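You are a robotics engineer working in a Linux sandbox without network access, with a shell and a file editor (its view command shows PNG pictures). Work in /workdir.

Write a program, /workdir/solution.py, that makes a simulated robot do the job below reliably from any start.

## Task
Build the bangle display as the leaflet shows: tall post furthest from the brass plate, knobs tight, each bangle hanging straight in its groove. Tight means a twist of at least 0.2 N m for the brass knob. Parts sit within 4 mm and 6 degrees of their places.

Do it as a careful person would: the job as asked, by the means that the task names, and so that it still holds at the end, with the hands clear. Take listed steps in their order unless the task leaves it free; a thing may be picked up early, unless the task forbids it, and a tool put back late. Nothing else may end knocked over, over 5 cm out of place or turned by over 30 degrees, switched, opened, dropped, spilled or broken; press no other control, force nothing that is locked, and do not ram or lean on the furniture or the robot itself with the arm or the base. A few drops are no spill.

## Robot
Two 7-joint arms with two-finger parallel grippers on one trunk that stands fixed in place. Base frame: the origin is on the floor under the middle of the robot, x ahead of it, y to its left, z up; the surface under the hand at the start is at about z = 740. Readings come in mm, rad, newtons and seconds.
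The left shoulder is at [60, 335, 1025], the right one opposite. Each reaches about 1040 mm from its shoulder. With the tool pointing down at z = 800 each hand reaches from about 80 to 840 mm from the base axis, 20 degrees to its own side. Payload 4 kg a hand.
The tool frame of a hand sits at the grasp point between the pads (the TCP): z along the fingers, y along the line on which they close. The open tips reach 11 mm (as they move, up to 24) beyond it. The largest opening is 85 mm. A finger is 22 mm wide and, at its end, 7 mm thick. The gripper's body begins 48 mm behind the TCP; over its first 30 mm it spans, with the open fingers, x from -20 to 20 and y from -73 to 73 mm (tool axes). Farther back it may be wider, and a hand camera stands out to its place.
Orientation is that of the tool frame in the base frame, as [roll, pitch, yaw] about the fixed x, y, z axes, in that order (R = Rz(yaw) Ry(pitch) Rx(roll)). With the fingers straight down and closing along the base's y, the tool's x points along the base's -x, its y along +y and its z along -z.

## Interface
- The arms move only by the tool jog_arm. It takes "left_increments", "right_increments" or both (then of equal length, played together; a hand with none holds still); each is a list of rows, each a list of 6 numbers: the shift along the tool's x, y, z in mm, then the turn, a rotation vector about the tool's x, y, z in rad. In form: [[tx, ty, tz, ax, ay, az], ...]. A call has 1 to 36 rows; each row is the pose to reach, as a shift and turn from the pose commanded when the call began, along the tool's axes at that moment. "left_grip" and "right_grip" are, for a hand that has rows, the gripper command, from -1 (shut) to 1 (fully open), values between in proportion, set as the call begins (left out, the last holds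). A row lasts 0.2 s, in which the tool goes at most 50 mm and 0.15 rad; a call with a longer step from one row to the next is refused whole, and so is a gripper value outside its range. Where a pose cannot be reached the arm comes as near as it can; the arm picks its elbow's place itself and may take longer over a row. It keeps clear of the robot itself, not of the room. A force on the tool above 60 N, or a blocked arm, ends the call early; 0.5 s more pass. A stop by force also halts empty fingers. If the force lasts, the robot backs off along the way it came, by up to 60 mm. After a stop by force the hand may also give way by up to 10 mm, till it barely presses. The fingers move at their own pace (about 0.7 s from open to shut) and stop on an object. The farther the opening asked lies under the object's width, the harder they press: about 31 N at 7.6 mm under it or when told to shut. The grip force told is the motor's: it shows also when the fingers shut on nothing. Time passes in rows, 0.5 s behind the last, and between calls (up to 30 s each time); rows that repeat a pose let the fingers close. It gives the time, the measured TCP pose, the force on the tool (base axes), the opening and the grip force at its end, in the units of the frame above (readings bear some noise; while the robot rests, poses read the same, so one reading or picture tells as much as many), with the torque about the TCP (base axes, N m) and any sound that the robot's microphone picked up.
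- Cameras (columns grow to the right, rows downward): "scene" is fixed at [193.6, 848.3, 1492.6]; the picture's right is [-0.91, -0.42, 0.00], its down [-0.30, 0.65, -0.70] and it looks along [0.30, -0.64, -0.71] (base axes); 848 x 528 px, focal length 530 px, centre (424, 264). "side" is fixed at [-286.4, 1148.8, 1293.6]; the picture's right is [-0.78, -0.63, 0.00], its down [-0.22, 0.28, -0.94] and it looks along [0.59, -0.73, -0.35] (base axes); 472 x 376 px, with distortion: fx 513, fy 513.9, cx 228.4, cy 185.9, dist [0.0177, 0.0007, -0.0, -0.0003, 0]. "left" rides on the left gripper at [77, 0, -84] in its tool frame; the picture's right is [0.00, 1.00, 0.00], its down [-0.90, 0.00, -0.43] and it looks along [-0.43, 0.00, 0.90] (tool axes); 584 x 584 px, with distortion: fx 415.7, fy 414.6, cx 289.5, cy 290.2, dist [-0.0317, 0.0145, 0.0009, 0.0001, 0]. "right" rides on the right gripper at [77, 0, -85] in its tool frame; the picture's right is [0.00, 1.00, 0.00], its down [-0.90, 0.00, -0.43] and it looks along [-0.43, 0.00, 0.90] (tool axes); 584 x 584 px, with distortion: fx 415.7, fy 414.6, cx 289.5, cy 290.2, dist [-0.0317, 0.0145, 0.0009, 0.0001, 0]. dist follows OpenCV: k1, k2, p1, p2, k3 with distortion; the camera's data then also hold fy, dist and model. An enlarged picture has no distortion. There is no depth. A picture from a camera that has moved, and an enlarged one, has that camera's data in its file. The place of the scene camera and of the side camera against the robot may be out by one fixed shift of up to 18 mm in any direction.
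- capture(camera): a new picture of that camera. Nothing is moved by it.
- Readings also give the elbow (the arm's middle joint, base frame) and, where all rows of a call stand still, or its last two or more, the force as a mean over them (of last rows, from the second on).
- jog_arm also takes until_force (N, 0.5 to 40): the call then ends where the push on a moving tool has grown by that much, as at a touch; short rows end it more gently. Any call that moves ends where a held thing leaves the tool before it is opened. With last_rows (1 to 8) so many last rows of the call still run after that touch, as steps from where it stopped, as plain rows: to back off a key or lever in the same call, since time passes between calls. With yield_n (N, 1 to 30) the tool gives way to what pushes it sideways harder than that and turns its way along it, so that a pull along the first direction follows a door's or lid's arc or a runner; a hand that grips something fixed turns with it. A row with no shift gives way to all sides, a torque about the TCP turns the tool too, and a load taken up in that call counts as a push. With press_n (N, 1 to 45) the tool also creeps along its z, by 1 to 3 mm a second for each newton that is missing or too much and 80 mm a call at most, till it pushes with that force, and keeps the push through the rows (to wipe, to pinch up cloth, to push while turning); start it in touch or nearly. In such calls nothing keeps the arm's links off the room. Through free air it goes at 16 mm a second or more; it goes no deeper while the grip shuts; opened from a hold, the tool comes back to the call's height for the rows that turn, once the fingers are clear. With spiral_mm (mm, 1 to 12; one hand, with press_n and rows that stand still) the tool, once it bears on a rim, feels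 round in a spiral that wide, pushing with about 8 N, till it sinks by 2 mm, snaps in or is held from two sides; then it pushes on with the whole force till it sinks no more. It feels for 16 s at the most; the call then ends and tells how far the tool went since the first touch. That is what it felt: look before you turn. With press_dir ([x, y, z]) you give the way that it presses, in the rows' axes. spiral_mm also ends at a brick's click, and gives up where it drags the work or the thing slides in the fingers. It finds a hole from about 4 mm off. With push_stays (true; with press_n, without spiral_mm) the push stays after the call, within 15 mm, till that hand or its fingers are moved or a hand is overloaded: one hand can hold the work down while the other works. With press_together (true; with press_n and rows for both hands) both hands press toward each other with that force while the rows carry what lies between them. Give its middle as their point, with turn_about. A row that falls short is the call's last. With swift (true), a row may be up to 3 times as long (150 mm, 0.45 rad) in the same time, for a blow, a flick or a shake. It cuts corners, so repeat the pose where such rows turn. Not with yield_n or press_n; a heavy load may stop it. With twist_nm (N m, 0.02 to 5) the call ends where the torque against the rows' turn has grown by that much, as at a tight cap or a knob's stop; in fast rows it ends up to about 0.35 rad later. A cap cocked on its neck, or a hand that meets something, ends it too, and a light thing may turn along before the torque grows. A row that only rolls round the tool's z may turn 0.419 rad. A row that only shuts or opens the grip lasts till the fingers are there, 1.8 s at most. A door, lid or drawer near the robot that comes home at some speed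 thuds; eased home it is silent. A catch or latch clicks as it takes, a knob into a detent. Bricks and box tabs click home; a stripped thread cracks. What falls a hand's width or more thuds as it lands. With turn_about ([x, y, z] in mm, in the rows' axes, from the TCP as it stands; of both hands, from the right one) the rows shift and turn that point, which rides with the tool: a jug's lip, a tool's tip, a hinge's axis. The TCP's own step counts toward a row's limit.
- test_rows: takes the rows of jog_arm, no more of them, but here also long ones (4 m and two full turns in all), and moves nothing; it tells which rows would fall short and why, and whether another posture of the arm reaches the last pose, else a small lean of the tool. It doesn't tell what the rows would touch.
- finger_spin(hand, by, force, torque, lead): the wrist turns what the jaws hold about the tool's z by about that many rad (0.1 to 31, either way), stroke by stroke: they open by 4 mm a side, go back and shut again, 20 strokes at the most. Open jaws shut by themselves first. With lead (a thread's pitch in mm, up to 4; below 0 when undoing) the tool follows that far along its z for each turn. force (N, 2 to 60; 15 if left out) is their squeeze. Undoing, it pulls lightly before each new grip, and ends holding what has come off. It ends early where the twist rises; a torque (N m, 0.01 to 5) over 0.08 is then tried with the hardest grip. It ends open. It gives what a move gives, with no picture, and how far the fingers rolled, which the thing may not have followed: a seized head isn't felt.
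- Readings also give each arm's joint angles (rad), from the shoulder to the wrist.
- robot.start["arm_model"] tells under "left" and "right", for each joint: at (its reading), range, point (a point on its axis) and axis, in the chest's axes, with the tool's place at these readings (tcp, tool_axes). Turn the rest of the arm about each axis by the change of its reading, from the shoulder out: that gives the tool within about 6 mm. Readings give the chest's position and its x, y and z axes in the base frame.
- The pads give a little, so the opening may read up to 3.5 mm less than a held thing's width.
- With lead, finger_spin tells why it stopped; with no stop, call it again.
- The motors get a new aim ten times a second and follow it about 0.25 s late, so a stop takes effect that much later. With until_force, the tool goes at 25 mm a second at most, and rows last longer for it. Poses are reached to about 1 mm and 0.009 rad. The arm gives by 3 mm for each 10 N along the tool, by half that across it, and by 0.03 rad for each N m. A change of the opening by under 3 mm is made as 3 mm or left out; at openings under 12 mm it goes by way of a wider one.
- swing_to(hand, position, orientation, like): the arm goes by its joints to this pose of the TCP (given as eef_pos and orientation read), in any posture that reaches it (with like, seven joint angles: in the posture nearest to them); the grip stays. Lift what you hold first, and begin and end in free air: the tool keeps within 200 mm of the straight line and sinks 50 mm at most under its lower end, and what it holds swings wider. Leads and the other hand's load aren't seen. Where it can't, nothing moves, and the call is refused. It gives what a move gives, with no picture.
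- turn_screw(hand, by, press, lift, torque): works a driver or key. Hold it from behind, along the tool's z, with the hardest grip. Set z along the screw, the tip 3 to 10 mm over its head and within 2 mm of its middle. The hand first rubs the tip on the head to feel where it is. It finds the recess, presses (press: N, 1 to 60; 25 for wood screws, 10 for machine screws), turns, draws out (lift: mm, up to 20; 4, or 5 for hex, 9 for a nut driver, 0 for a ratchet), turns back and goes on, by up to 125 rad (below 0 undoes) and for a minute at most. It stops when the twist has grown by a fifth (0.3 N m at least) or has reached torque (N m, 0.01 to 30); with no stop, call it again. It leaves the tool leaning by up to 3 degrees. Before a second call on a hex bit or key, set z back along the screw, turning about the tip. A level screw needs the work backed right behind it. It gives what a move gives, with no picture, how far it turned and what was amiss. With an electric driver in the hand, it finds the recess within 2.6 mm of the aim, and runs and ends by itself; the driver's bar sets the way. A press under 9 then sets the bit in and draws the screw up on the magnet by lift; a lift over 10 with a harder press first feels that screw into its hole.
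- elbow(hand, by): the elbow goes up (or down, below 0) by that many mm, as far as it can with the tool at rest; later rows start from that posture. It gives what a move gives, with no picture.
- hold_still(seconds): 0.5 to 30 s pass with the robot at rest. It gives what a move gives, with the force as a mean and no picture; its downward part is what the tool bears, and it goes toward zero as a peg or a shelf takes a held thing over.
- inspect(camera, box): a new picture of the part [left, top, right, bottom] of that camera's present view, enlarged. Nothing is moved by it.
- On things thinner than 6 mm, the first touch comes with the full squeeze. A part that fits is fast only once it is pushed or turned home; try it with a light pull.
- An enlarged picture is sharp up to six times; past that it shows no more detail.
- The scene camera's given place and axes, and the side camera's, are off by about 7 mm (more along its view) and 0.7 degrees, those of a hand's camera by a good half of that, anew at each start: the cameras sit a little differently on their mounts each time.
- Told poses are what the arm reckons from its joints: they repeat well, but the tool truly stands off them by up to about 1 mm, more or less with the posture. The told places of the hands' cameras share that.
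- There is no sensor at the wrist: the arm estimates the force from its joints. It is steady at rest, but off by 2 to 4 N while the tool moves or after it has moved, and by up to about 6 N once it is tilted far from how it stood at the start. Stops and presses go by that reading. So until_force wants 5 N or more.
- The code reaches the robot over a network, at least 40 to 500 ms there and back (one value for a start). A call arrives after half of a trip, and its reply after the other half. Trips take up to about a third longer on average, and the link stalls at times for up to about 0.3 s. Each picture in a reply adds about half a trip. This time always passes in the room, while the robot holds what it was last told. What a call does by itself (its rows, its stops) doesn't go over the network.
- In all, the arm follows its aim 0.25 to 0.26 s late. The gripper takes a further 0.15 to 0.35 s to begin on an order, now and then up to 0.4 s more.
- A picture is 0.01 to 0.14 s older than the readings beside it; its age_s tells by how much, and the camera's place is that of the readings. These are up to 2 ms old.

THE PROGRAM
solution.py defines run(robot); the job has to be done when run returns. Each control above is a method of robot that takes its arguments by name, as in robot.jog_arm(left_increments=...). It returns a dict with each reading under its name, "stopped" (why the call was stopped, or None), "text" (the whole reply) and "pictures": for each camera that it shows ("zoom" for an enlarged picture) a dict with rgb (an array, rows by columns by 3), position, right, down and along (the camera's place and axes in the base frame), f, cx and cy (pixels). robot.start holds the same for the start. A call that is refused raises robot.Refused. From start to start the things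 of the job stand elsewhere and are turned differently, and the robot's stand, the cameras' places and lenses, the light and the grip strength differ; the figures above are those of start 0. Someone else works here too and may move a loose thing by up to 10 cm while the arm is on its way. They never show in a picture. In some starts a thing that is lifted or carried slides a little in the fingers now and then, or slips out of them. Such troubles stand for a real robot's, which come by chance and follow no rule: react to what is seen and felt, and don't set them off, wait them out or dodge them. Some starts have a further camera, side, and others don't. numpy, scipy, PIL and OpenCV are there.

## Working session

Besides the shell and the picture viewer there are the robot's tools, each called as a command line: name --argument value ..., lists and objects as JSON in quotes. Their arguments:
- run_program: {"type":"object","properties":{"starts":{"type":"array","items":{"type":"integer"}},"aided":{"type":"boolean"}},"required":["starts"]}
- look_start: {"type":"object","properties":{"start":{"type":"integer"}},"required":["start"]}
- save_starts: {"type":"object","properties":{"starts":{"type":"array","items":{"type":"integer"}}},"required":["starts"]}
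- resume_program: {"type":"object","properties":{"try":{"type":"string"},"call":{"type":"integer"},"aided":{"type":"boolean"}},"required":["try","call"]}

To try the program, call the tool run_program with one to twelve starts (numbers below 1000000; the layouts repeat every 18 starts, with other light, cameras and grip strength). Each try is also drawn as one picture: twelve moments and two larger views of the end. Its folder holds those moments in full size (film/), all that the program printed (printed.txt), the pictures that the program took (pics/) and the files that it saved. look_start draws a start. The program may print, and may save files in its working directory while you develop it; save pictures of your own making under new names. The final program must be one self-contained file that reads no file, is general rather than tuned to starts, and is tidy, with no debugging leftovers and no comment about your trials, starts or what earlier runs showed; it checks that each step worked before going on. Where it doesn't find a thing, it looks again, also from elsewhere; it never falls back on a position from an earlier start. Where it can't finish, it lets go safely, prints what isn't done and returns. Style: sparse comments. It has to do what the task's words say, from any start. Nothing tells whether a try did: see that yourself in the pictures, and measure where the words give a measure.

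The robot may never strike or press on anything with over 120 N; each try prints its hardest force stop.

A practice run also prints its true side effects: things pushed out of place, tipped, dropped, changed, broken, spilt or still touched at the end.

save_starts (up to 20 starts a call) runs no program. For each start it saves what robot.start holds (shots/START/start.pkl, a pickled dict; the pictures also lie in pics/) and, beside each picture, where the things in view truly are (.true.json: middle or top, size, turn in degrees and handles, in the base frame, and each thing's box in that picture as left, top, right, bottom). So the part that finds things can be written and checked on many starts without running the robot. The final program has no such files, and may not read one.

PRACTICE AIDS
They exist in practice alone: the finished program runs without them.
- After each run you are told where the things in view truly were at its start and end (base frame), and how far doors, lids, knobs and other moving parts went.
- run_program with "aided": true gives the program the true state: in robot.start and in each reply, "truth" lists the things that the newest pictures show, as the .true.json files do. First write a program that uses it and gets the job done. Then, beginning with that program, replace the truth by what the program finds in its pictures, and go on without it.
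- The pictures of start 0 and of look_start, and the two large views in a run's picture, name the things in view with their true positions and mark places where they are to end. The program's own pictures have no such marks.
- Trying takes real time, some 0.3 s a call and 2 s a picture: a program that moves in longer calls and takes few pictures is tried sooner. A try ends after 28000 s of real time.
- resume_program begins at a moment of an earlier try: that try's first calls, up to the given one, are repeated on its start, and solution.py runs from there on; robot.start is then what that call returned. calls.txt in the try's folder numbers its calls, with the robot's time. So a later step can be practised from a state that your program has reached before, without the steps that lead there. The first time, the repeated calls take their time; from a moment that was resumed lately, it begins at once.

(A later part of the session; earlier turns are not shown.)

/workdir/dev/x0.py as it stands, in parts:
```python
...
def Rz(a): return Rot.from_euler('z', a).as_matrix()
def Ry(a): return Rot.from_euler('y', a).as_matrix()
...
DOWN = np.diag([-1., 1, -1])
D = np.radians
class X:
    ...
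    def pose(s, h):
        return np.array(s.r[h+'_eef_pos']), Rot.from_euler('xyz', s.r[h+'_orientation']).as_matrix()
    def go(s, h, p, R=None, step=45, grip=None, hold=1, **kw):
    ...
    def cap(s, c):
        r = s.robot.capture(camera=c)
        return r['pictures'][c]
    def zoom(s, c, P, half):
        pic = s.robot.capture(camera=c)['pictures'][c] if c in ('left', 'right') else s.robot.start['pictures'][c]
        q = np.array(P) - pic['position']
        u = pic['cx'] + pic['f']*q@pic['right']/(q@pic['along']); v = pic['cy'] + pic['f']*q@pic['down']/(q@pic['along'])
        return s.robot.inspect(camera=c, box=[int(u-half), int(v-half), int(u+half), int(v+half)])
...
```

```bash
cd /workdir; cat runs/003_start0/printed.txt; cat runs/003_start0/calls.txt | tr '\n' ';'; ls runs/003_start0/pics/*.png runs/003_start0/film
```

```text
go right [ 400 -300 1100] err [ 0.  -0.1 -0.1] [-0.002 -0.002 -0.   ] None [-0.757, 0.148, -0.969, 1.593, 0.122, 1.463, 2.923] [-3.0, 1.1, -1.3] 85.1
go left [ 441.1  183.  1013.2] err [ 0.3 -0.4  0.1] [-0.001  0.001 -0.002] None [-0.058, 0.531, -0.602, 1.389, 0.161, 1.545, 2.602] [0.8, -0.9, 0.4] 85.1
go left [463.6 183.  885.2] err [-0.5  0.2 -0.3] [-0.001  0.001 -0.002] None [-0.038, 0.712, -0.559, 1.531, 0.253, 1.244, 2.578] [-0.1, -1.6, 1.4] 85.1
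go left [ 400  250 1100] err [-0.3  0.4 -0.7] [ 0.008 -0.003  0.002] None [-0.356, 0.122, -0.656, 1.583, 0.068, 1.456, 2.84] [0.6, -0.5, -0.2] 85.1
go left [ 398.7  470.  1111.7] err [0.8 0.8 1.4] [-0.005 -0.002 -0.002] None [-0.956, 0.515, -1.115, 1.274, 0.442, 1.887, 3.058] [1.0, -1.8, -0.1] 85.1
go left [404.1 520.  893.8] err [-0.9 -1.3  0.3] [ 0.002 -0.003 -0.002] None [-1.3, 0.822, -1.339, 1.887, 0.873, 1.194, 2.786] [0.4, -1.8, -0.6] 85.1
go left [ 400  480 1100] err [ 0.5  0.1 -0.5] [ 0.002  0.005 -0.001] None [-1.346, 0.607, -1.646, 1.501, 0.606, 1.676, 2.896] [0.5, -0.7, -0.8] 85.1
go left [425.  476.5 927.2] err [-12.2   1.6  89.5] [-0.107  0.102 -0.813] None [-1.124, 1.306, -2.251, 1.702, 1.098, 2.049, 3.058] [0.9, -1.1, 0.4] 85.1
go left [ 400  480 1100] err [-0.3 -0.4  0.4] [-0.004  0.007  0.004] None [-1.257, 0.833, -1.916, 1.503, 0.817, 1.878, 2.644] [0.7, -0.8, -0.2] 85.1
go left [ 540.8  470.  1074.3] err [ 0.5  0.2 -0.2] [ 0.001  0.001 -0.001] None [-1.274, 0.948, -1.939, 1.719, 1.187, 1.358, 2.499] [-0.1, -0.8, -1.4] 85.1
go left [ 400  300 1100] err [ 0.1 -0.1  0.2] [-0.004 -0.007 -0.004] None [-0.922, 0.665, -1.841, 1.592, 0.653, 1.717, 2.26] [0.9, -0.5, -0.6] 85.1
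go right [ 423.2 -130.   974.3] err [-0.2  0.6  0.5] [ 0.001  0.002 -0.002] None [-0.082, 0.653, -0.876, 1.454, 0.307, 1.459, 2.342] [-1.7, 1.0, -1.5] 85.1
go right [ 420 -200 1050] err [-0.4 -0.2  0. ] [ 0.002 -0.005  0.002] None [-0.384, 0.312, -0.972, 1.618, 0.269, 1.347, 2.517] [-1.4, -0.2, -0.3] 85.1
go right [ 392.6 -177.5  902.2] err [ 8.2 -3.  58.2] [0.095 0.111 0.311] stopped in row 7 (right hand): the arm was blocked (upper arm on something outside); the commanded pose is now the measured one [-0.686, 0.372, -1.309, 2.042, 0.457, 0.81, 3.014] [-0.9, -1.3, -0.4] 85.1
go right [ 420 -250 1100] err [-16.   56.9 -93.1] [-0.043 -0.17  -0.533] stopped in row 4 (right hand): the arm was blocked (upper arm on something outside); the commanded pose is now the measured one [-0.749, 0.349, -1.405, 1.902, 0.424, 1.038, 2.868] [-2.2, 0.3, -1.5] 85.1
go left [450 183 950] err [-0.4 -0.4  0.3] [-0.    -0.002  0.002] None [-0.436, 0.817, -1.44, 1.723, 0.831, 1.372, 1.986] [1.3, -2.0, -0.2] 85.1
go right [ 450.   -34.3 1062.6] err [ -44.8 -151.7  -53.4] [0.588 0.763 0.827] stopped in row 2 (right hand): the arm was blocked (upper arm on something outside); the commanded pose is now the measured one [-0.775, 0.326, -1.408, 1.913, 0.384, 0.993, 2.95] [-0.7, -0.2, 0.7] 85.1
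go left [450 183 950] err [-1.1 -0.4 -0.3] [-0.007 -0.002 -0.077] None [-0.283, 1.384, -2.103, 1.737, 1.274, 2.049, 3.058] [1.3, -0.8, -0.5] 85.1
go left [450 183 950] err [-2.3 -0.9 -0.1] [-0.008  0.002 -0.069] None [-0.279, 1.381, -2.101, 1.74, 1.271, 2.049, 3.06] [0.9, -1.0, -1.0] 51.2
go left [450 183 950] err [-3.2 -1.3 -1.1] [-0.008  0.002 -0.069] None [-0.279, 1.382, -2.101, 1.744, 1.271, 2.047, 3.056] [0.7, -0.9, -0.4] 29.1
go left [450 183 950] err [-4.4 -1.6 -1.2] [-0.007  0.001 -0.061] None [-0.279, 1.382, -2.101, 1.745, 1.269, 2.047, 3.061] [1.2, -0.6, -0.3] 0.0
1 1.7 s jog_arm;2 3.3 s jog_arm;3 3.5 s capture;4 5.5 s jog_arm;5 5.8 s capture;6 8.1 s jog_arm;7 10.4 s jog_arm;8 10.7 s capture;9 13.0 s jog_arm;10 13.3 s capture;11 15.4 s jog_arm;12 17.4 s jog_arm;13 17.7 s capture;14 18.1 s capture;15 18.6 s inspect;16 19.0 s capture;17 19.4 s inspect;18 21.8 s jog_arm;19 23.8 s jog_arm;20 24.1 s capture;21 26.2 s jog_arm;22 28.4 s jog_arm;23 28.6 s capture;24 30.4 s jog_arm;25 33.6 s jog_arm;26 33.9 s capture;27 36.3 s jog_arm;28 38.2 s jog_arm;29 40.2 s jog_arm;30 40.5 s capture;31 43.9 s jog_arm;32 44.2 s capture;33 45.8 s jog_arm;34 46.1 s capture;35 46.5 s capture;36 48.2 s jog_arm;37 48.5 s capture;38 48.9 s capture;39 50.5 s jog_arm;40 50.8 s capture;41 51.2 s capture;runs/003_start0/pics/000_left.png
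runs/003_start0/pics/000_right.png
runs/003_start0/pics/000_scene.png
runs/003_start0/pics/000_side.png
runs/003_start0/pics/003_left.png
runs/003_start0/pics/006_left.png
runs/003_start0/pics/009_left.png
runs/003_start0/pics/012_left.png
runs/003_start0/pics/016_left.png
runs/003_start0/pics/017_left.png
runs/003_start0/pics/018_zoom.png
runs/003_start0/pics/019_left.png
runs/003_start0/pics/020_zoom.png
runs/003_start0/pics/024_left.png
runs/003_start0/pics/027_right.png
runs/003_start0/pics/031_right.png
runs/003_start0/pics/036_right.png
runs/003_start0/pics/039_right.png
runs/003_start0/pics/041_right.png
runs/003_start0/pics/042_left.png
runs/003_start0/pics/044_right.png
runs/003_start0/pics/045_left.png
runs/003_start0/pics/048_right.png
runs/003_start0/pics/049_left.png

runs/003_start0/film:
00_0s.png
01_5s.png
02_11s.png
03_11s.png
04_17s.png
05_24s.png
06_30s.png
07_36s.png
08_44s.png
09_44s.png
10_50s.png
11_52s.png
```

View /workdir/runs/003_start0/film.png

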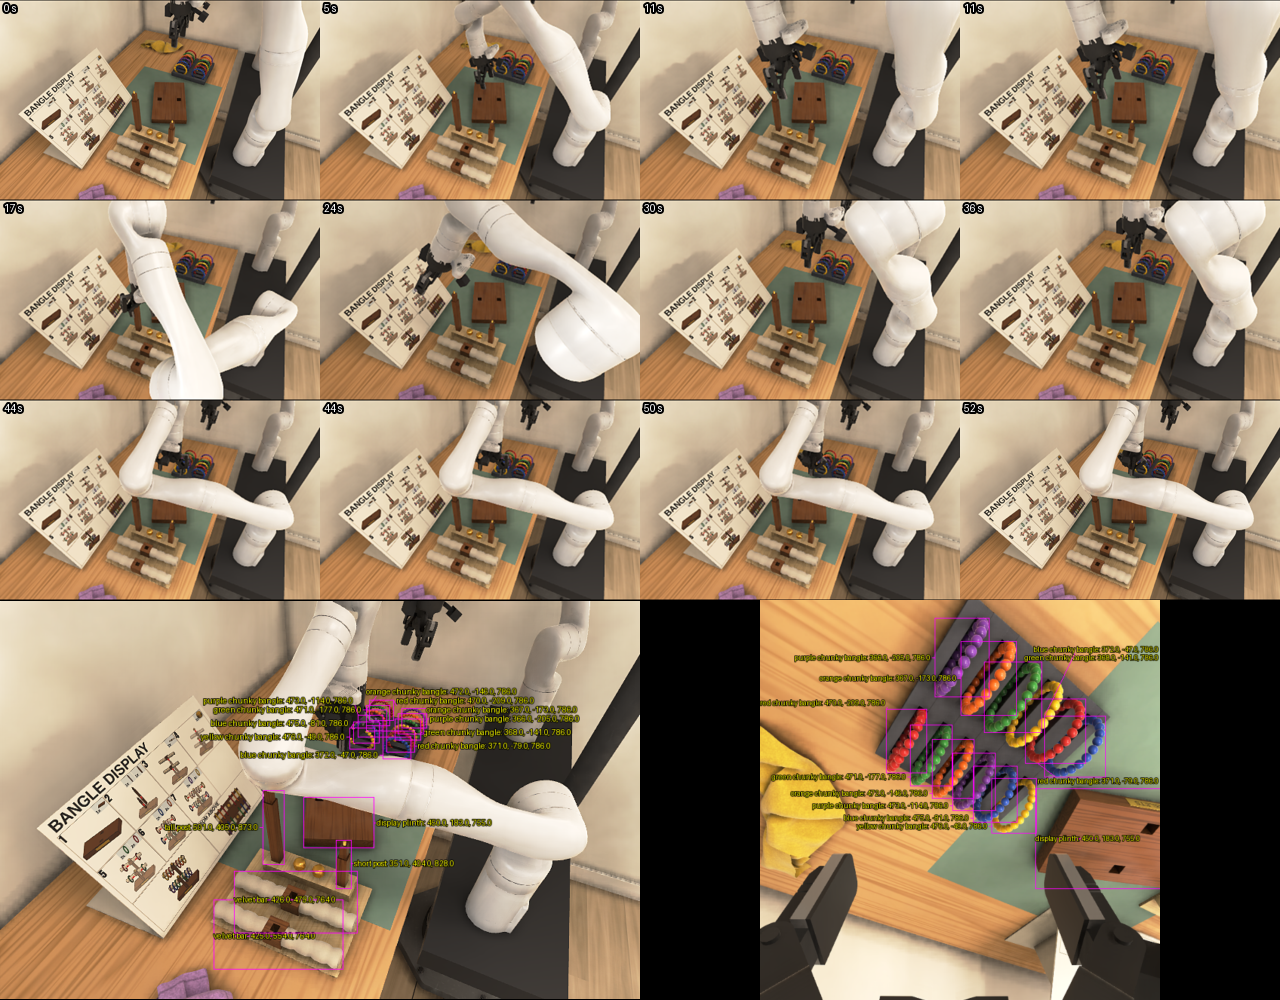

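```bash
cd /workdir; cat > dev/mont.py <<'EOF'
import sys
from PIL import Image, ImageDraw
import os
def mont(files, out='/tmp/m.png', cols=3, w=584):
    ims=[Image.open(f).convert('RGB') for f in files]
    ims=[i.resize((w,int(i.size[1]*w/i.size[0])),Image.LANCZOS) for i in ims]
    h=max(i.size[1] for i in ims); rows=(len(ims)+cols-1)//cols
    M=Image.new('RGB',(w*min(cols,len(ims)),h*rows))
    for k,i in enumerate(ims):
        ImageDraw.Draw(i).text((3,3),os.path.basename(files[k]),fill=(255,0,255))
        M.paste(i,((k%cols)*w,(k//cols)*h))
    M.save(out)
if __name__=='__main__':
    mont(sys.argv[3:],cols=int(sys.argv[1]),w=int(sys.argv[2]))
EOF
cd runs/003_start0/pics; python3 /workdir/dev/mont.py 3 584 006_left.png 009_left.png 012_left.png 016_left.png 018_zoom.png 020_zoom.png 024_left.png 027_right.png 049_left.png
```

```text
(no output)
```

View /tmp/m.png

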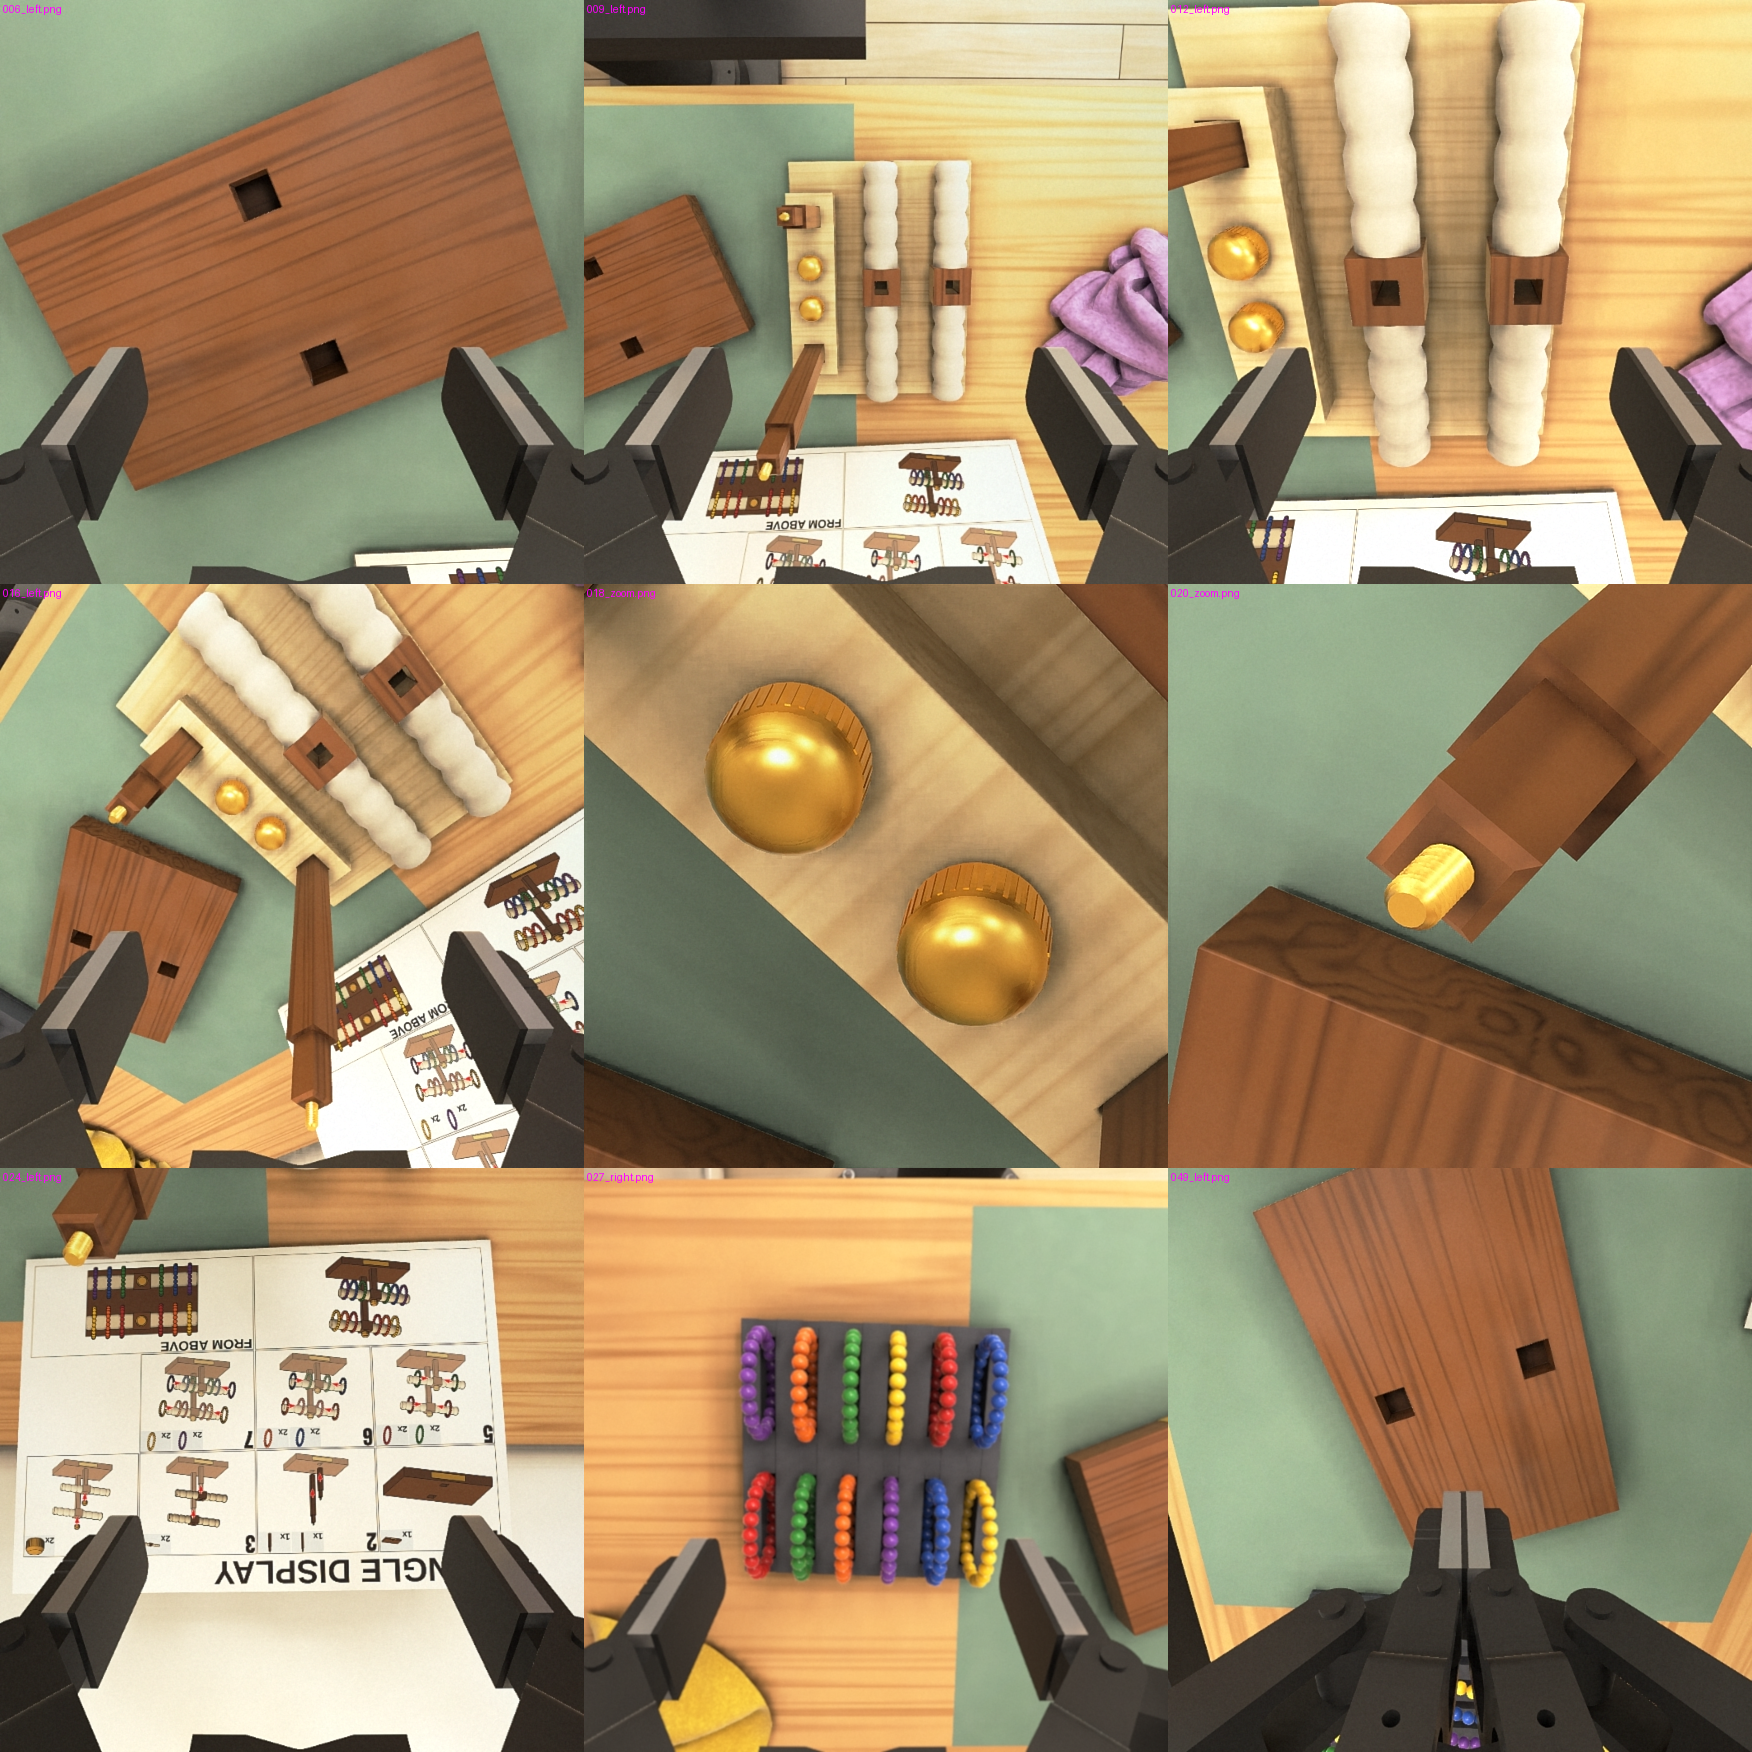

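```bash
cd /workdir/dev; cat > kin.py <<'EOF'
import numpy as np, pickle
from scipy.spatial.transform import Rotation as Rot
class Arm:
    def __init__(s, start, h):
        m = start['arm_model'][h]
        s.at = np.array(m['at']); s.rng = np.array(m['range']); s.pt = np.array(m['point']) + start['chest position']
        s.ax = np.array(m['axis']); s.ax /= np.linalg.norm(s.ax, axis=1)[:, None]
        s.tcp = np.array(m['tcp']) + start['chest position']; s.R = np.array(m['tool_axes']).T
    def fk(s, q):
        R = np.eye(3); t = np.zeros(3); P = []; A = []
        for i in range(7):
            P.append(R @ s.pt[i] + t); A.append(R @ s.ax[i])
            Q = Rot.from_rotvec(s.ax[i]*(q[i]-s.at[i])).as_matrix()
            t = t + R @ (s.pt[i] - Q @ s.pt[i]); R = R @ Q
        return R @ s.tcp + t, R @ s.R, np.array(P), np.array(A)
if __name__ == '__main__':
    st = pickle.load(open('../shots/0/start.pkl', 'rb'))
    a = Arm(st, 'right')
    np.set_printoptions(precision=1, suppress=True)
    for q in ([-0.757, 0.148, -0.969, 1.593, 0.122, 1.463, 2.923], [-0.686, 0.372, -1.309, 2.042, 0.457, 0.81, 3.014], [-0.749, 0.349, -1.405, 1.902, 0.424, 1.038, 2.868], [-0.775, 0.326, -1.408, 1.913, 0.384, 0.993, 2.95]):
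        p, R, P, A = a.fk(q); print(p, P[3])
    import json
    # wall positions from the scene pictures
    for s in range(18):
        st = pickle.load(open(f'../shots/{s}/start.pkl', 'rb'))
        print(s, st['right_elbow'], st['left_elbow'], st['left_joint angles'], st['right_joint angles'])
EOF
python3 kin.py
```

```text
[ 400.1 -299.9 1099.7] [  95.8 -375.  1441.7]
[ 401.2 -180.3  960.6] [ 167.6 -431.1 1418.9]
[ 404.1 -193.7 1006.6] [ 153.8 -431.8 1422.2]
[ 405.5 -186.3 1009. ] [ 144.6 -427.8 1425.3]
0 [261.0, -394.1, 1389.0] [166.7, 344.2, 1431.9] [-0.066, 0.267, -0.637, 1.438, 0.157, 1.487, 2.574] [-0.274, 0.536, -0.853, 1.518, 0.412, 1.276, 2.513]
1 [240.0, -466.2, 1380.1] [270.0, 354.9, 1389.0] [-0.086, 0.536, -0.696, 1.388, 0.342, 1.34, 2.522] [-0.602, 0.579, -1.299, 1.489, 0.559, 1.494, 2.445]
2 [245.9, -415.0, 1393.0] [176.0, 320.1, 1429.0] [0.141, 0.286, -0.403, 1.522, 0.113, 1.356, 2.587] [-0.387, 0.518, -0.965, 1.52, 0.433, 1.328, 2.522]
3 [258.2, -457.0, 1373.8] [298.2, 279.1, 1367.9] [0.239, 0.623, -0.461, 1.175, 0.267, 1.4, 2.473] [-0.529, 0.607, -1.196, 1.573, 0.574, 1.358, 2.412]
4 [233.1, -459.8, 1386.0] [286.0, 311.9, 1379.0] [0.108, 0.576, -0.567, 1.232, 0.3, 1.415, 2.496] [-0.6, 0.553, -1.3, 1.429, 0.532, 1.552, 2.477]
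5 [228.0, -410.1, 1401.9] [240.2, 362.3, 1404.1] [-0.138, 0.459, -0.651, 1.415, 0.276, 1.358, 2.62] [-0.403, 0.469, -0.99, 1.386, 0.389, 1.489, 2.576]
6 [192.9, -424.1, 1412.9] [293.9, 337.0, 1374.9] [0.002, 0.599, -0.745, 1.239, 0.394, 1.45, 2.438] [-0.565, 0.41, -1.047, 1.445, 0.354, 1.485, 2.665]
7 [229.9, -224.0, 1395.1] [275.0, 357.1, 1385.2] [-0.093, 0.552, -0.723, 1.398, 0.365, 1.326, 2.499] [0.602, 0.482, 1.108, 1.354, -0.428, 1.559, -2.679]
8 [252.0, -262.0, 1393.0] [168.1, 246.0, 1422.9] [0.7, 0.333, -0.086, 1.538, 0.028, 1.271, 2.353] [0.38, 0.492, 1.019, 1.47, -0.419, 1.41, -2.491]
9 [154.9, -415.9, 1426.1] [219.9, 335.9, 1414.2] [0.009, 0.401, -0.742, 1.422, 0.271, 1.421, 2.4] [-0.658, 0.323, -1.29, 1.566, 0.311, 1.487, 2.498]
10 [252.0, -426.0, 1387.0] [177.9, 335.0, 1429.1] [0.014, 0.293, -0.585, 1.436, 0.161, 1.459, 2.545] [-0.421, 0.55, -1.114, 1.4, 0.489, 1.487, 2.47]
11 [264.9, -417.1, 1382.1] [287.0, 332.9, 1379.0] [0.016, 0.578, -0.642, 1.342, 0.344, 1.332, 2.482] [-0.365, 0.569, -1.007, 1.506, 0.487, 1.337, 2.456]
12 [203.0, -423.2, 1408.8] [301.9, 285.0, 1365.9] [0.209, 0.634, -0.511, 1.189, 0.298, 1.391, 2.452] [-0.525, 0.429, -1.007, 1.508, 0.365, 1.403, 2.639]
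13 [163.9, -394.2, 1427.1] [214.0, 318.0, 1416.0] [0.12, 0.386, -0.569, 1.463, 0.209, 1.354, 2.438] [-0.49, 0.305, -0.791, 1.522, 0.22, 1.403, 2.831]
14 [236.0, -428.9, 1394.1] [292.0, 310.0, 1375.1] [0.113, 0.595, -0.548, 1.3, 0.305, 1.33, 2.485] [-0.473, 0.511, -0.993, 1.613, 0.443, 1.264, 2.543]
15 [170.2, -418.1, 1421.9] [198.0, 306.0, 1422.1] [0.213, 0.346, -0.438, 1.337, 0.145, 1.491, 2.503] [-0.606, 0.354, -1.288, 1.546, 0.34, 1.496, 2.45]
16 [227.0, -411.0, 1401.9] [270.0, 377.1, 1386.1] [-0.185, 0.548, -0.846, 1.377, 0.407, 1.395, 2.485] [-0.408, 0.469, -0.97, 1.442, 0.387, 1.429, 2.58]
17 [239.1, -239.9, 1395.1] [196.0, 303.0, 1422.0] [0.236, 0.342, -0.391, 1.4, 0.129, 1.426, 2.519] [0.503, 0.482, 0.874, 1.571, -0.384, 1.267, -2.712]
```

```bash
cd /workdir/dev; cat > x1.py <<'EOF'
from scipy.optimize import least_squares
class Kin:
    def __init__(s, start, h):
        m = start['arm_model'][h]
        s.at = np.array(m['at']); s.rng = np.array(m['range']); s.pt = np.array(m['point']) + start['chest position']
        s.ax = np.array(m['axis']); s.ax /= np.linalg.norm(s.ax, axis=1)[:, None]
        s.tcp = np.array(m['tcp']) + start['chest position']; s.R = np.array(m['tool_axes']).T
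    def fk(s, q):
        R = np.eye(3); t = np.zeros(3); P = []; A = []
        for i in range(7):
            P.append(R @ s.pt[i] + t); A.append(R @ s.ax[i])
            Q = cv2.Rodrigues(s.ax[i]*(q[i]-s.at[i]))[0]
            t = t + R @ (s.pt[i] - Q @ s.pt[i]); R = R @ Q
        return R @ s.tcp + t, R @ s.R, np.array(P), np.array(A)
    def ik(s, p, R, q0):
        def f(q):
            p1, R1, P, A = s.fk(q)
            return np.r_[p1-p, 300*cv2.Rodrigues(R1@R.T)[0].ravel(), 0.3*q[2], 0.01*(q-q0)]
        best = None
        for j7 in (q0[6], 0., 2., -2.):
            b = np.arctan2(p[1]-s.pt[1][1], p[0]-s.pt[1][0])
            g = np.array([-b if s.pt[1][1] > 0 else b, 0.4, 0, 1.4, 0, 1.3, j7])
            o = least_squares(f, np.clip(g, s.rng[:,0]+.1, s.rng[:,1]-.1), bounds=(s.rng[:,0]+.05, s.rng[:,1]-.05))
            if best is None or o.cost < best.cost: best = o
            if o.cost < .3: break
        return best.x, np.linalg.norm(best.fun[:6])
def swing(s, h, p, R):
    k = Kin(s.robot.start, h)
    q, e = k.ik(np.array(p, float), R, np.array(s.r[h+'_joint angles']))
    t0 = s.r['clock']
    try:
        s.r = s.robot.swing_to(hand=h, position=[float(v) for v in p], orientation=[float(v) for v in Rot.from_matrix(R).as_euler('xyz')], like=[float(v) for v in q])
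    except s.robot.Refused as ex:
        print('refused', ex, q.round(2), e); return
    p1, R1 = s.pose(h)
    print('swing', h, np.round(p,1), 'err', np.round(p1-p, 1), np.round(Rot.from_matrix(R.T@R1).as_rotvec(), 3), s.r['stopped'], q.round(2), round(e,1), s.r[h+'_joint angles'], 'dt', round(s.r['clock']-t0, 1))
X.swing = swing
def lookpose(target, dist, yaw, pitch):
    R = Rz(yaw) @ Ry(-(pitch - D(25.45))) @ DOWN
    al = R @ np.array([-0.4297, 0, 0.9029])
    return np.array(target) - al*dist - R @ np.array([77, 0, -84.]), R
def park(x):
    k = Kin(x.robot.start, 'right')
    q0 = np.array(x.r['right_joint angles'])
    q = np.array([0, -0.6, 0, 1.2, 0, 1.5, q0[6]])
    p, R, P, A = k.fk(q)
    print([k.fk(q0+(q-q0)*t)[2][3].round() for t in np.linspace(0,1,5)], p)
    x.r = x.robot.swing_to(hand='right', position=[float(v) for v in p], orientation=[float(v) for v in Rot.from_matrix(R).as_euler('xyz')], like=[float(v) for v in q])
    print(x.r['text'])
EOF
cat x0.py x1.py > ../solution.py; cat >> ../solution.py <<'EOF'
def run(robot):
    x = X(robot)
    park(x)
    sc = robot.start['pictures']['scene']
    x.go('left', [400, 183, 1150], DOWN)
    for yaw, pitch, dist in ((0,0,400),(90,0,400),(180,0,400),(240,10,400),(180,35,280),(90,30,260),(90,0,300),(0,35,260),(0,35,150)):
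        x.swing('left', *lookpose([450,183,770], dist, D(yaw), D(pitch)))
        x.cap('left')
        x.r = robot.hold_still(seconds=1); print(x.pose('left')[0], x.r['left_orientation'])
        x.cap('left')
    robot.inspect(camera='left', box=[200,200,380,380])
    # side view of the tray
    x.swing('left', [450, 150, 1000], Rz(D(90))@DOWN)
    x.swing('left', *lookpose([425,405,850], 330, D(90), D(70)))
    x.cap('left')
    for P, h in (([425,405,780], 60), ([351,404,885], 50), ([501,405,975], 50), ([351,404,780], 50)):
        x.zoom('left', P, h)
    x.swing('left', [425, 250, 1100], Rz(D(90))@DOWN)
    x.swing('left', *lookpose([425,500,780], 420, D(90), D(10)))
    x.cap('left'); x.zoom('left', [425,554,782], 40); x.zoom('left', [360,554,764], 80); x.zoom('left', [425,405,780], 50)
    # gripper before the scene camera
    P = sc['position'] + 520*sc['along'] + 40*sc['down']
    x.swing('left', [400, 450, 1150], Rz(D(90))@DOWN)
    for name, R in (('side', np.c_[sc['right'], np.cross(sc['down'], sc['right']), sc['down']]), ('face', np.c_[np.cross(sc['right'], sc['down']), sc['right'], sc['down']]), ('face2', np.c_[-np.cross(sc['right'], sc['down']), -sc['right'], sc['down']])):
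        R = Rot.from_matrix(R).as_matrix()
        x.swing('left', P, R)
        for g in ((1,) if name != 'face' else (1, 0.2, -0.3, -0.76, -1)):
            x.go('left', P, R, grip=g, hold=6)
            robot.inspect(camera='scene', box=[230, 100, 620, 340])
EOF
```

```text
(no output)
```

run_program --starts '[0]'

```text
start 0: the program ran to its end; ended at 125 s after 77 calls; force stops 0; side effects: none; picture: runs/004_start0/film.png
truly, at the start (base frame, mm): display plinth middle [450.0, 183.0, 755.0], turned -68.0 degrees; short post middle [351.0, 404.0, 828.0], turned -89.0 degrees; velvet bar middle [425.0, 554.0, 764.0], turned 1.0 degrees; green chunky bangle middle [368.0, -141.0, 786.0], turned -92.0 degrees; green chunky bangle middle [471.0, -177.0, 786.0], turned -92.0 degrees; blue chunky bangle middle [475.0, -81.0, 786.0], turned -92.0 degrees; blue chunky bangle middle [372.0, -47.0, 786.0], turned -92.0 degrees; purple chunky bangle middle [366.0, -205.0, 786.0], turned -92.0 degrees; purple chunky bangle middle [473.0, -114.0, 786.0], turned -92.0 degrees; tall post middle [501.0, 405.0, 873.0], turned -89.0 degrees; velvet bar middle [426.0, 479.0, 764.0], turned 1.0 degrees; red chunky bangle middle [371.0, -79.0, 786.0], turned -92.0 degrees; red chunky bangle middle [470.0, -209.0, 786.0], turned -92.0 degrees; orange chunky bangle middle [472.0, -146.0, 786.0], turned -92.0 degrees; orange chunky bangle middle [367.0, -173.0, 786.0], turned -92.0 degrees; yellow chunky bangle middle [476.0, -49.0, 786.0], turned -92.0 degrees
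truly, at the end (base frame, mm): display plinth middle [450.0, 183.0, 755.0], turned -68.0 degrees; short post middle [351.0, 404.0, 828.0], turned -89.0 degrees; velvet bar middle [425.0, 554.0, 764.0], turned 1.0 degrees; green chunky bangle middle [368.0, -141.0, 786.0], turned -92.0 degrees; green chunky bangle middle [471.0, -177.0, 786.0], turned -92.0 degrees; blue chunky bangle middle [475.0, -81.0, 786.0], turned -92.0 degrees; blue chunky bangle middle [372.0, -47.0, 786.0], turned -92.0 degrees; purple chunky bangle middle [366.0, -205.0, 786.0], turned -92.0 degrees; purple chunky bangle middle [473.0, -114.0, 786.0], turned -92.0 degrees; tall post middle [501.0, 405.0, 873.0], turned -89.0 degrees; velvet bar middle [426.0, 479.0, 764.0], turned 1.0 degrees; red chunky bangle middle [371.0, -79.0, 786.0], turned -92.0 degrees; red chunky bangle middle [470.0, -209.0, 786.0], turned -92.0 degrees; orange chunky bangle middle [472.0, -146.0, 786.0], turned -92.0 degrees; orange chunky bangle middle [367.0, -173.0, 786.0], turned -92.0 degrees; yellow chunky bangle middle [476.0, -49.0, 786.0], turned -92.0 degrees
0.004 0.002] None [ 0.6   0.33  0.24  1.62 -0.08  1.21  1.22] 0.0 [0.562, 0.326, 0.183, 1.616, -0.065, 1.201, 1.206] dt 5.1
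swing left [425.  208.7 957. ] err [ 0.3  0.5 -0. ] [0.002 0.001 0.001] None [0.98 0.64 0.37 1.6  0.39 1.44 0.8 ] 0.0 [0.991, 0.641, 0.391, 1.602, 0.387, 1.433, 0.806] dt 2.3
swing left [ 425  250 1100] err [-0.6  0.3 -0.1] [-0.001  0.001 -0.002] None [ 0.08  0.15 -0.15  1.52  0.02  1.47  1.33] 0.0 [0.091, 0.15, -0.143, 1.524, 0.021, 1.47, 1.335] dt 7.2
swing left [ 425.   478.9 1092.1] err [-0.4  0.1 -0. ] [-0.005  0.001  0.   ] None [-0.95  0.34 -0.55  1.39 -0.07  1.57  1.99] 0.0 [-0.932, 0.339, -0.531, 1.384, -0.075, 1.578, 1.993] dt 3.6
swing left [ 400  450 1150] err [ 0.3 -0.3  0.6] [0.    0.002 0.   ] None [-0.31  0.11  0.03  1.41 -0.    1.62  1.92] 0.0 [-0.333, 0.112, 0.01, 1.405, -0.002, 1.627, 1.915] dt 5.6
swing left [ 335.1  542.6 1094.5] err [ 0.  -0.3 -0.4] [-0.002  0.001 -0.001] None [-0.52  0.24 -0.6   1.78  0.8   1.64  2.47] 0.0 [-0.503, 0.239, -0.578, 1.778, 0.798, 1.637, 2.473] dt 3.2
go left [ 335.1  542.6 1094.5] err [-0.1 -0.3 -0.4] [-0.002  0.001 -0.001] None [-0.503, 0.239, -0.578, 1.777, 0.796, 1.639, 2.471] [-0.6, 0.0, 0.4] 85.1
swing left [ 335.1  542.6 1094.5] err [ 0.1  0.2 -0.3] [-0.003  0.001  0.003] None [-0.13  0.19 -0.11  1.79  0.73  1.56  0.99] 0.0 [-0.152, 0.197, -0.134, 1.785, 0.731, 1.562, 0.991] dt 5.7
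go left [ 335.1  542.6 1094.5] err [ 0.   0.1 -0.1] [ 0.004  0.002 -0.003] None [-0.152, 0.194, -0.136, 1.791, 0.733, 1.557, 0.984] [-0.9, -0.6, -1.2] 85.1
go left [ 335.1  542.6 1094.5] err [ 0.   0.1 -0.2] [ 0.004  0.002 -0.003] None [-0.152, 0.194, -0.136, 1.791, 0.733, 1.557, 0.984] [-0.9, -0.6, -1.2] 51.2
go left [ 335.1  542.6 1094.5] err [0.1 0.1 0.9] [-0.002 -0.007  0.003] None [-0.148, 0.201, -0.136, 1.785, 0.737, 1.567, 0.986] [-0.1, -0.7, -1.1] 29.1
go left [ 335.1  542.6 1094.5] err [-0.3 -0.6 -0.5] [-0.004  0.001  0.003] None [-0.152, 0.197, -0.136, 1.787, 0.731, 1.562, 0.99] [0.5, 0.3, -1.9] 10.2
go left [ 335.1  542.6 1094.5] err [ 0.2 -0.4  0.3] [ 0.003  0.002 -0.003] None [-0.15, 0.194, -0.136, 1.789, 0.733, 1.559, 0.984] [0.7, 0.1, -0.8] 0.0
swing left [ 335.1  542.6 1094.5] err [ 0.  -0.4  0. ] [ 0.001 -0.005  0.003] None [-0.27  0.21 -0.29  1.78  0.75  1.58 -2.18] 0.0 [-0.234, 0.201, -0.236, 1.784, 0.744, 1.574, -2.164] dt 10.6
go left [ 335.1  542.6 1094.5] err [-0.1  0.4 -0.1] [-0.005  0.002 -0.003] None [-0.23, 0.201, -0.234, 1.791, 0.75, 1.571, -2.178] [0.7, 0.0, -0.1] 85.1
```

```bash
cd /workdir/runs/004_start0; head -52 printed.txt | cut -c1-230; ls pics/*.png | tr '\n' ' '; cd pics; python3 /workdir/dev/mont.py 2 848 $(ls *zoom.png | tail -7 | sed -n '1p;2p;3p;4p;5p;7p')
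```

```text
[array([ 261., -394., 1389.]), array([ 158., -357., 1433.]), array([  43., -334., 1445.]), array([ -72., -327., 1424.]), array([-178., -335., 1372.])] [ 267.13731927 -328.57219112 1475.18458535]
clock: 3.8
left_eef_pos: [427.5, 169.8, 1096.6]
left_orientation: [-3.14, -0.002, 3.142]
left_contact_force: [0.8, 0.3, 0.2]
left_ft_torque: [-0.19, 0.2, 0.0]
left_opening: 85.1
left_gripper_force: 0.0
left_joint angles: [-0.068, 0.267, -0.637, 1.44, 0.157, 1.487, 2.576]
left_elbow: [166.7, 344.2, 1431.9]
right_eef_pos: [267.3, -328.9, 1475.5]
right_orientation: [2.355, 0.777, 2.182]
right_contact_force: [-3.3, 1.0, -2.6]
right_ft_torque: [-0.18, -0.53, -0.14]
right_opening: 85.1
right_gripper_force: 0.0
right_joint angles: [0.007, -0.6, 0.002, 1.203, 0.003, 1.497, 2.515]
right_elbow: [-177.9, -337.0, 1372.0]
chest position: [-0.0, -0.0, 1024.7]
chest axes: [[1.0, -0.0001, 0.0], [0.0001, 1.0, 0.0], [0.0, 0.0, 1.0]]
go left [ 400  183 1150] err [-0.2  0.   0.6] [ 0.002 -0.    -0.002] None [-0.11, 0.18, -0.641, 1.363, 0.105, 1.632, 2.623] [0.8, -1.5, 0.5] 85.1
swing left [ 483.4  183.  1061. ] err [0.1 0.3 0.6] [-0.001 -0.001 -0.001] None [ 0.17  0.68 -0.21  0.94 -0.02  1.95  2.78] 0.0 [0.15, 0.686, -0.244, 0.937, -0.002, 1.95, 2.766] dt 2.3
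[ 483.5  183.5 1061.5] [3.14, -0.443, -3.14]
swing left [ 450.   216.4 1061. ] err [0.1 0.3 0.4] [ 0.001 -0.004  0.   ] None [ 0.11  0.22  0.2   1.67 -0.5   1.34  1.8 ] 0.0 [0.058, 0.215, 0.134, 1.663, -0.483, 1.332, 1.778] dt 4.2
[ 450.2  216.5 1061.3] [-3.141, -0.44, -1.573]
swing left [ 416.6  183.  1061. ] err [-0.2 -0.6 -0.4] [ 0.002 -0.001  0.   ] None [-0.18 -0.07 -0.69  1.96  0.23  0.86 -0.64] 0.0 [-0.049, -0.063, -0.579, 1.96, 0.248, 0.864, -0.663] dt 8.4
[ 416.5  182.6 1060.7] [-3.14, -0.443, 0.0]
swing left [ 458.8  198.3 1062.4] err [-0.3  0.  -0.1] [-0.001  0.001  0.003] None [ 0.9   0.26  0.5   1.56  0.15  1.32 -1.49] 0.0 [0.871, 0.26, 0.468, 1.562, 0.157, 1.319, -1.497] dt 4.4
[ 458.5  198.4 1062.3] [-3.142, -0.271, 1.044]
swing left [520.7 183.  929.3] err [ 0.2  0.7 -0.2] [ 0.005  0.003 -0.004] None [ 0.26  0.63 -0.03  1.37 -0.03  1.3  -0.28] 0.0 [0.271, 0.627, -0.012, 1.375, -0.035, 1.299, -0.274] dt 5.0
[520.8 183.5 929.3] [-3.136, 0.162, 0.004]
swing left [450.  136.4 917.5] err [-0.1 -0.4 -0.1] [-0.002 -0.005 -0.004] None [ 0.08  0.55 -0.64  1.69  0.43  1.09  0.69] 0.0 [0.094, 0.546, -0.625, 1.686, 0.424, 1.093, 0.696] dt 4.3
[450.1 136.  917.5] [3.138, 0.082, -1.565]
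swing left [450.  216.4 961. ] err [ 0.1 -0.  -0.4] [-0.003  0.001  0.003] None [-0.42  0.37 -0.49  1.85 -0.33  0.97  1.72] 0.0 [-0.447, 0.382, -0.524, 1.848, -0.316, 0.965, 1.712] dt 4.4
[450.1 216.4 960.5] [3.14, -0.445, -1.574]
swing left [390.7 183.  912.9] err [ 0.3 -0.2  0.6] [-0.003  0.003  0.004] None [-0.04  0.28 -0.64  2.11  0.39  0.71  2.29] 0.0 [-0.049, 0.279, -0.642, 2.101, 0.394, 0.716, 2.293] dt 3.5
[391.  183.  913.4] [3.14, 0.162, -3.142]
swing left [453.8 183.  822.8] err [-0.7 -0.1 -0.4] [-0.001  0.001 -0.002] None [ 0.24  0.52 -0.22  2.06  0.41  0.45  2.36] 0.0 [0.227, 0.524, -0.241, 2.063, 0.443, 0.454, 2.323] dt 2.5
[453.2 182.9 822.9] [3.141, 0.168, -3.14]
swing left [ 450  150 1000] err [ 0.  -0.4  0.2] [0.002 0.004 0.002] None [ 0.6   0.33  0.24  1.62 -0.08  1.21  1.22] 0.0 [0.562, 0.326, 0.183, 1.616, -0.065, 1.201, 1.206] dt 5.1
swing left [425.  208.7 957. ] err [ 0.3  0.5 -0. ] [0.002 0.001 0.001] None [0.98 0.64 0.37 1.6  0.39 1.44 0.8 ] 0.0 [0.991, 0.641, 0.391, 1.602, 0.387, 1.433, 0.806] dt 2.3
swing left [ 425  250 1100] err [-0.6  0.3 -0.1] [-0.001  0.001 -0.002] None [ 0.08  0.15 -0.15  1.52  0.02  1.47  1.33] 0.0 [0.091, 0.15, -0.143, 1.524, 0.021, 1.47, 1.335] dt 7.2
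swing left [ 425.   478.9 1092.1] err [-0.4  0.1 -0. ] [-0.005  0.001  0.   ] None [-0.95  0.34 -0.55  1.39 -0.07  1.57  1.99] 0.0 [-0.932, 0.339, -0.531, 1.384, -0.075, 1.578, 1.993] dt 3.6
swing left [ 400  450 1150] err [ 0.3 -0.3  0.6] [0.    0.002 0.   ] None [-0.31  0.11  0.03  1.41 -0.    1.62  1.92] 0.0 [-0.333, 0.112, 0.01, 1.405, -0.002, 1.627, 1.915] dt 5.6
swing left [ 335.1  542.6 1094.5] err [ 0.  -0.3 -0.4] [-0.002  0.001 -0.001] None [-0.52  0.24 -0.6   1.78  0.8   1.64  2.47] 0.0 [-0.503, 0.239, -0.578, 1.778, 0.798, 1.637, 2.473] dt 3.2
go left [ 335.1  542.6 1094.5] err [-0.1 -0.3 -0.4] [-0.002  0.001 -0.001] None [-0.503, 0.239, -0.578, 1.777, 0.796, 1.639, 2.471] [-0.6, 0.0, 0.4] 85.1
swing left [ 335.1  542.6 1094.5] err [ 0.1  0.2 -0.3] [-0.003  0.001  0.003] None [-0.13  0.19 -0.11  1.79  0.73  1.56  0.99] 0.0 [-0.152, 0.197, -0.134, 1.785, 0.731, 1.562, 0.991] dt 5.7
go left [ 335.1  542.6 1094.5] err [ 0.   0.1 -0.1] [ 0.004  0.002 -0.003] None [-0.152, 0.194, -0.136, 1.791, 0.733, 1.557, 0.984] [-0.9, -0.6, -1.2] 85.1
go left [ 335.1  542.6 1094.5] err [ 0.   0.1 -0.2] [ 0.004  0.002 -0.003] None [-0.152, 0.194, -0.136, 1.791, 0.733, 1.557, 0.984] [-0.9, -0.6, -1.2] 51.2
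go left [ 335.1  542.6 1094.5] err [0.1 0.1 0.9] [-0.002 -0.007  0.003] None [-0.148, 0.201, -0.136, 1.785, 0.737, 1.567, 0.986] [-0.1, -0.7, -1.1] 29.1
go left [ 335.1  542.6 1094.5] err [-0.3 -0.6 -0.5] [-0.004  0.001  0.003] None [-0.152, 0.197, -0.136, 1.787, 0.731, 1.562, 0.99] [0.5, 0.3, -1.9] 10.2
go left [ 335.1  542.6 1094.5] err [ 0.2 -0.4  0.3] [ 0.003  0.002 -0.003] None [-0.15, 0.194, -0.136, 1.789, 0.733, 1.559, 0.984] [0.7, 0.1, -0.8] 0.0
pics/000_left.png pics/000_right.png pics/000_scene.png pics/000_side.png pics/005_left.png pics/007_left.png pics/010_left.png pics/012_left.png pics/015_left.png pics/017_left.png pics/020_left.png pics/022_left.png pics/025_left.png pics/027_left.png pics/030_left.png pics/032_left.png pics/035_left.png pics/037_left.png pics/040_left.png pics/042_left.png pics/044_left.png pics/047_left.png pics/048_zoom.png pics/052_left.png pics/053_left.png pics/054_zoom.png pics/055_left.png pics/056_zoom.png pics/057_left.png pics/058_zoom.png pics/060_left.png pics/061_zoom.png pics/065_left.png pics/066_left.png pics/067_zoom.png pics/068_left.png pics/069_zoom.png pics/070_left.png pics/071_zoom.png pics/077_zoom.png pics/081_zoom.png pics/083_zoom.png pics/086_zoom.png pics/088_zoom.png pics/090_zoom.png pics/094_zoom.png 
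```

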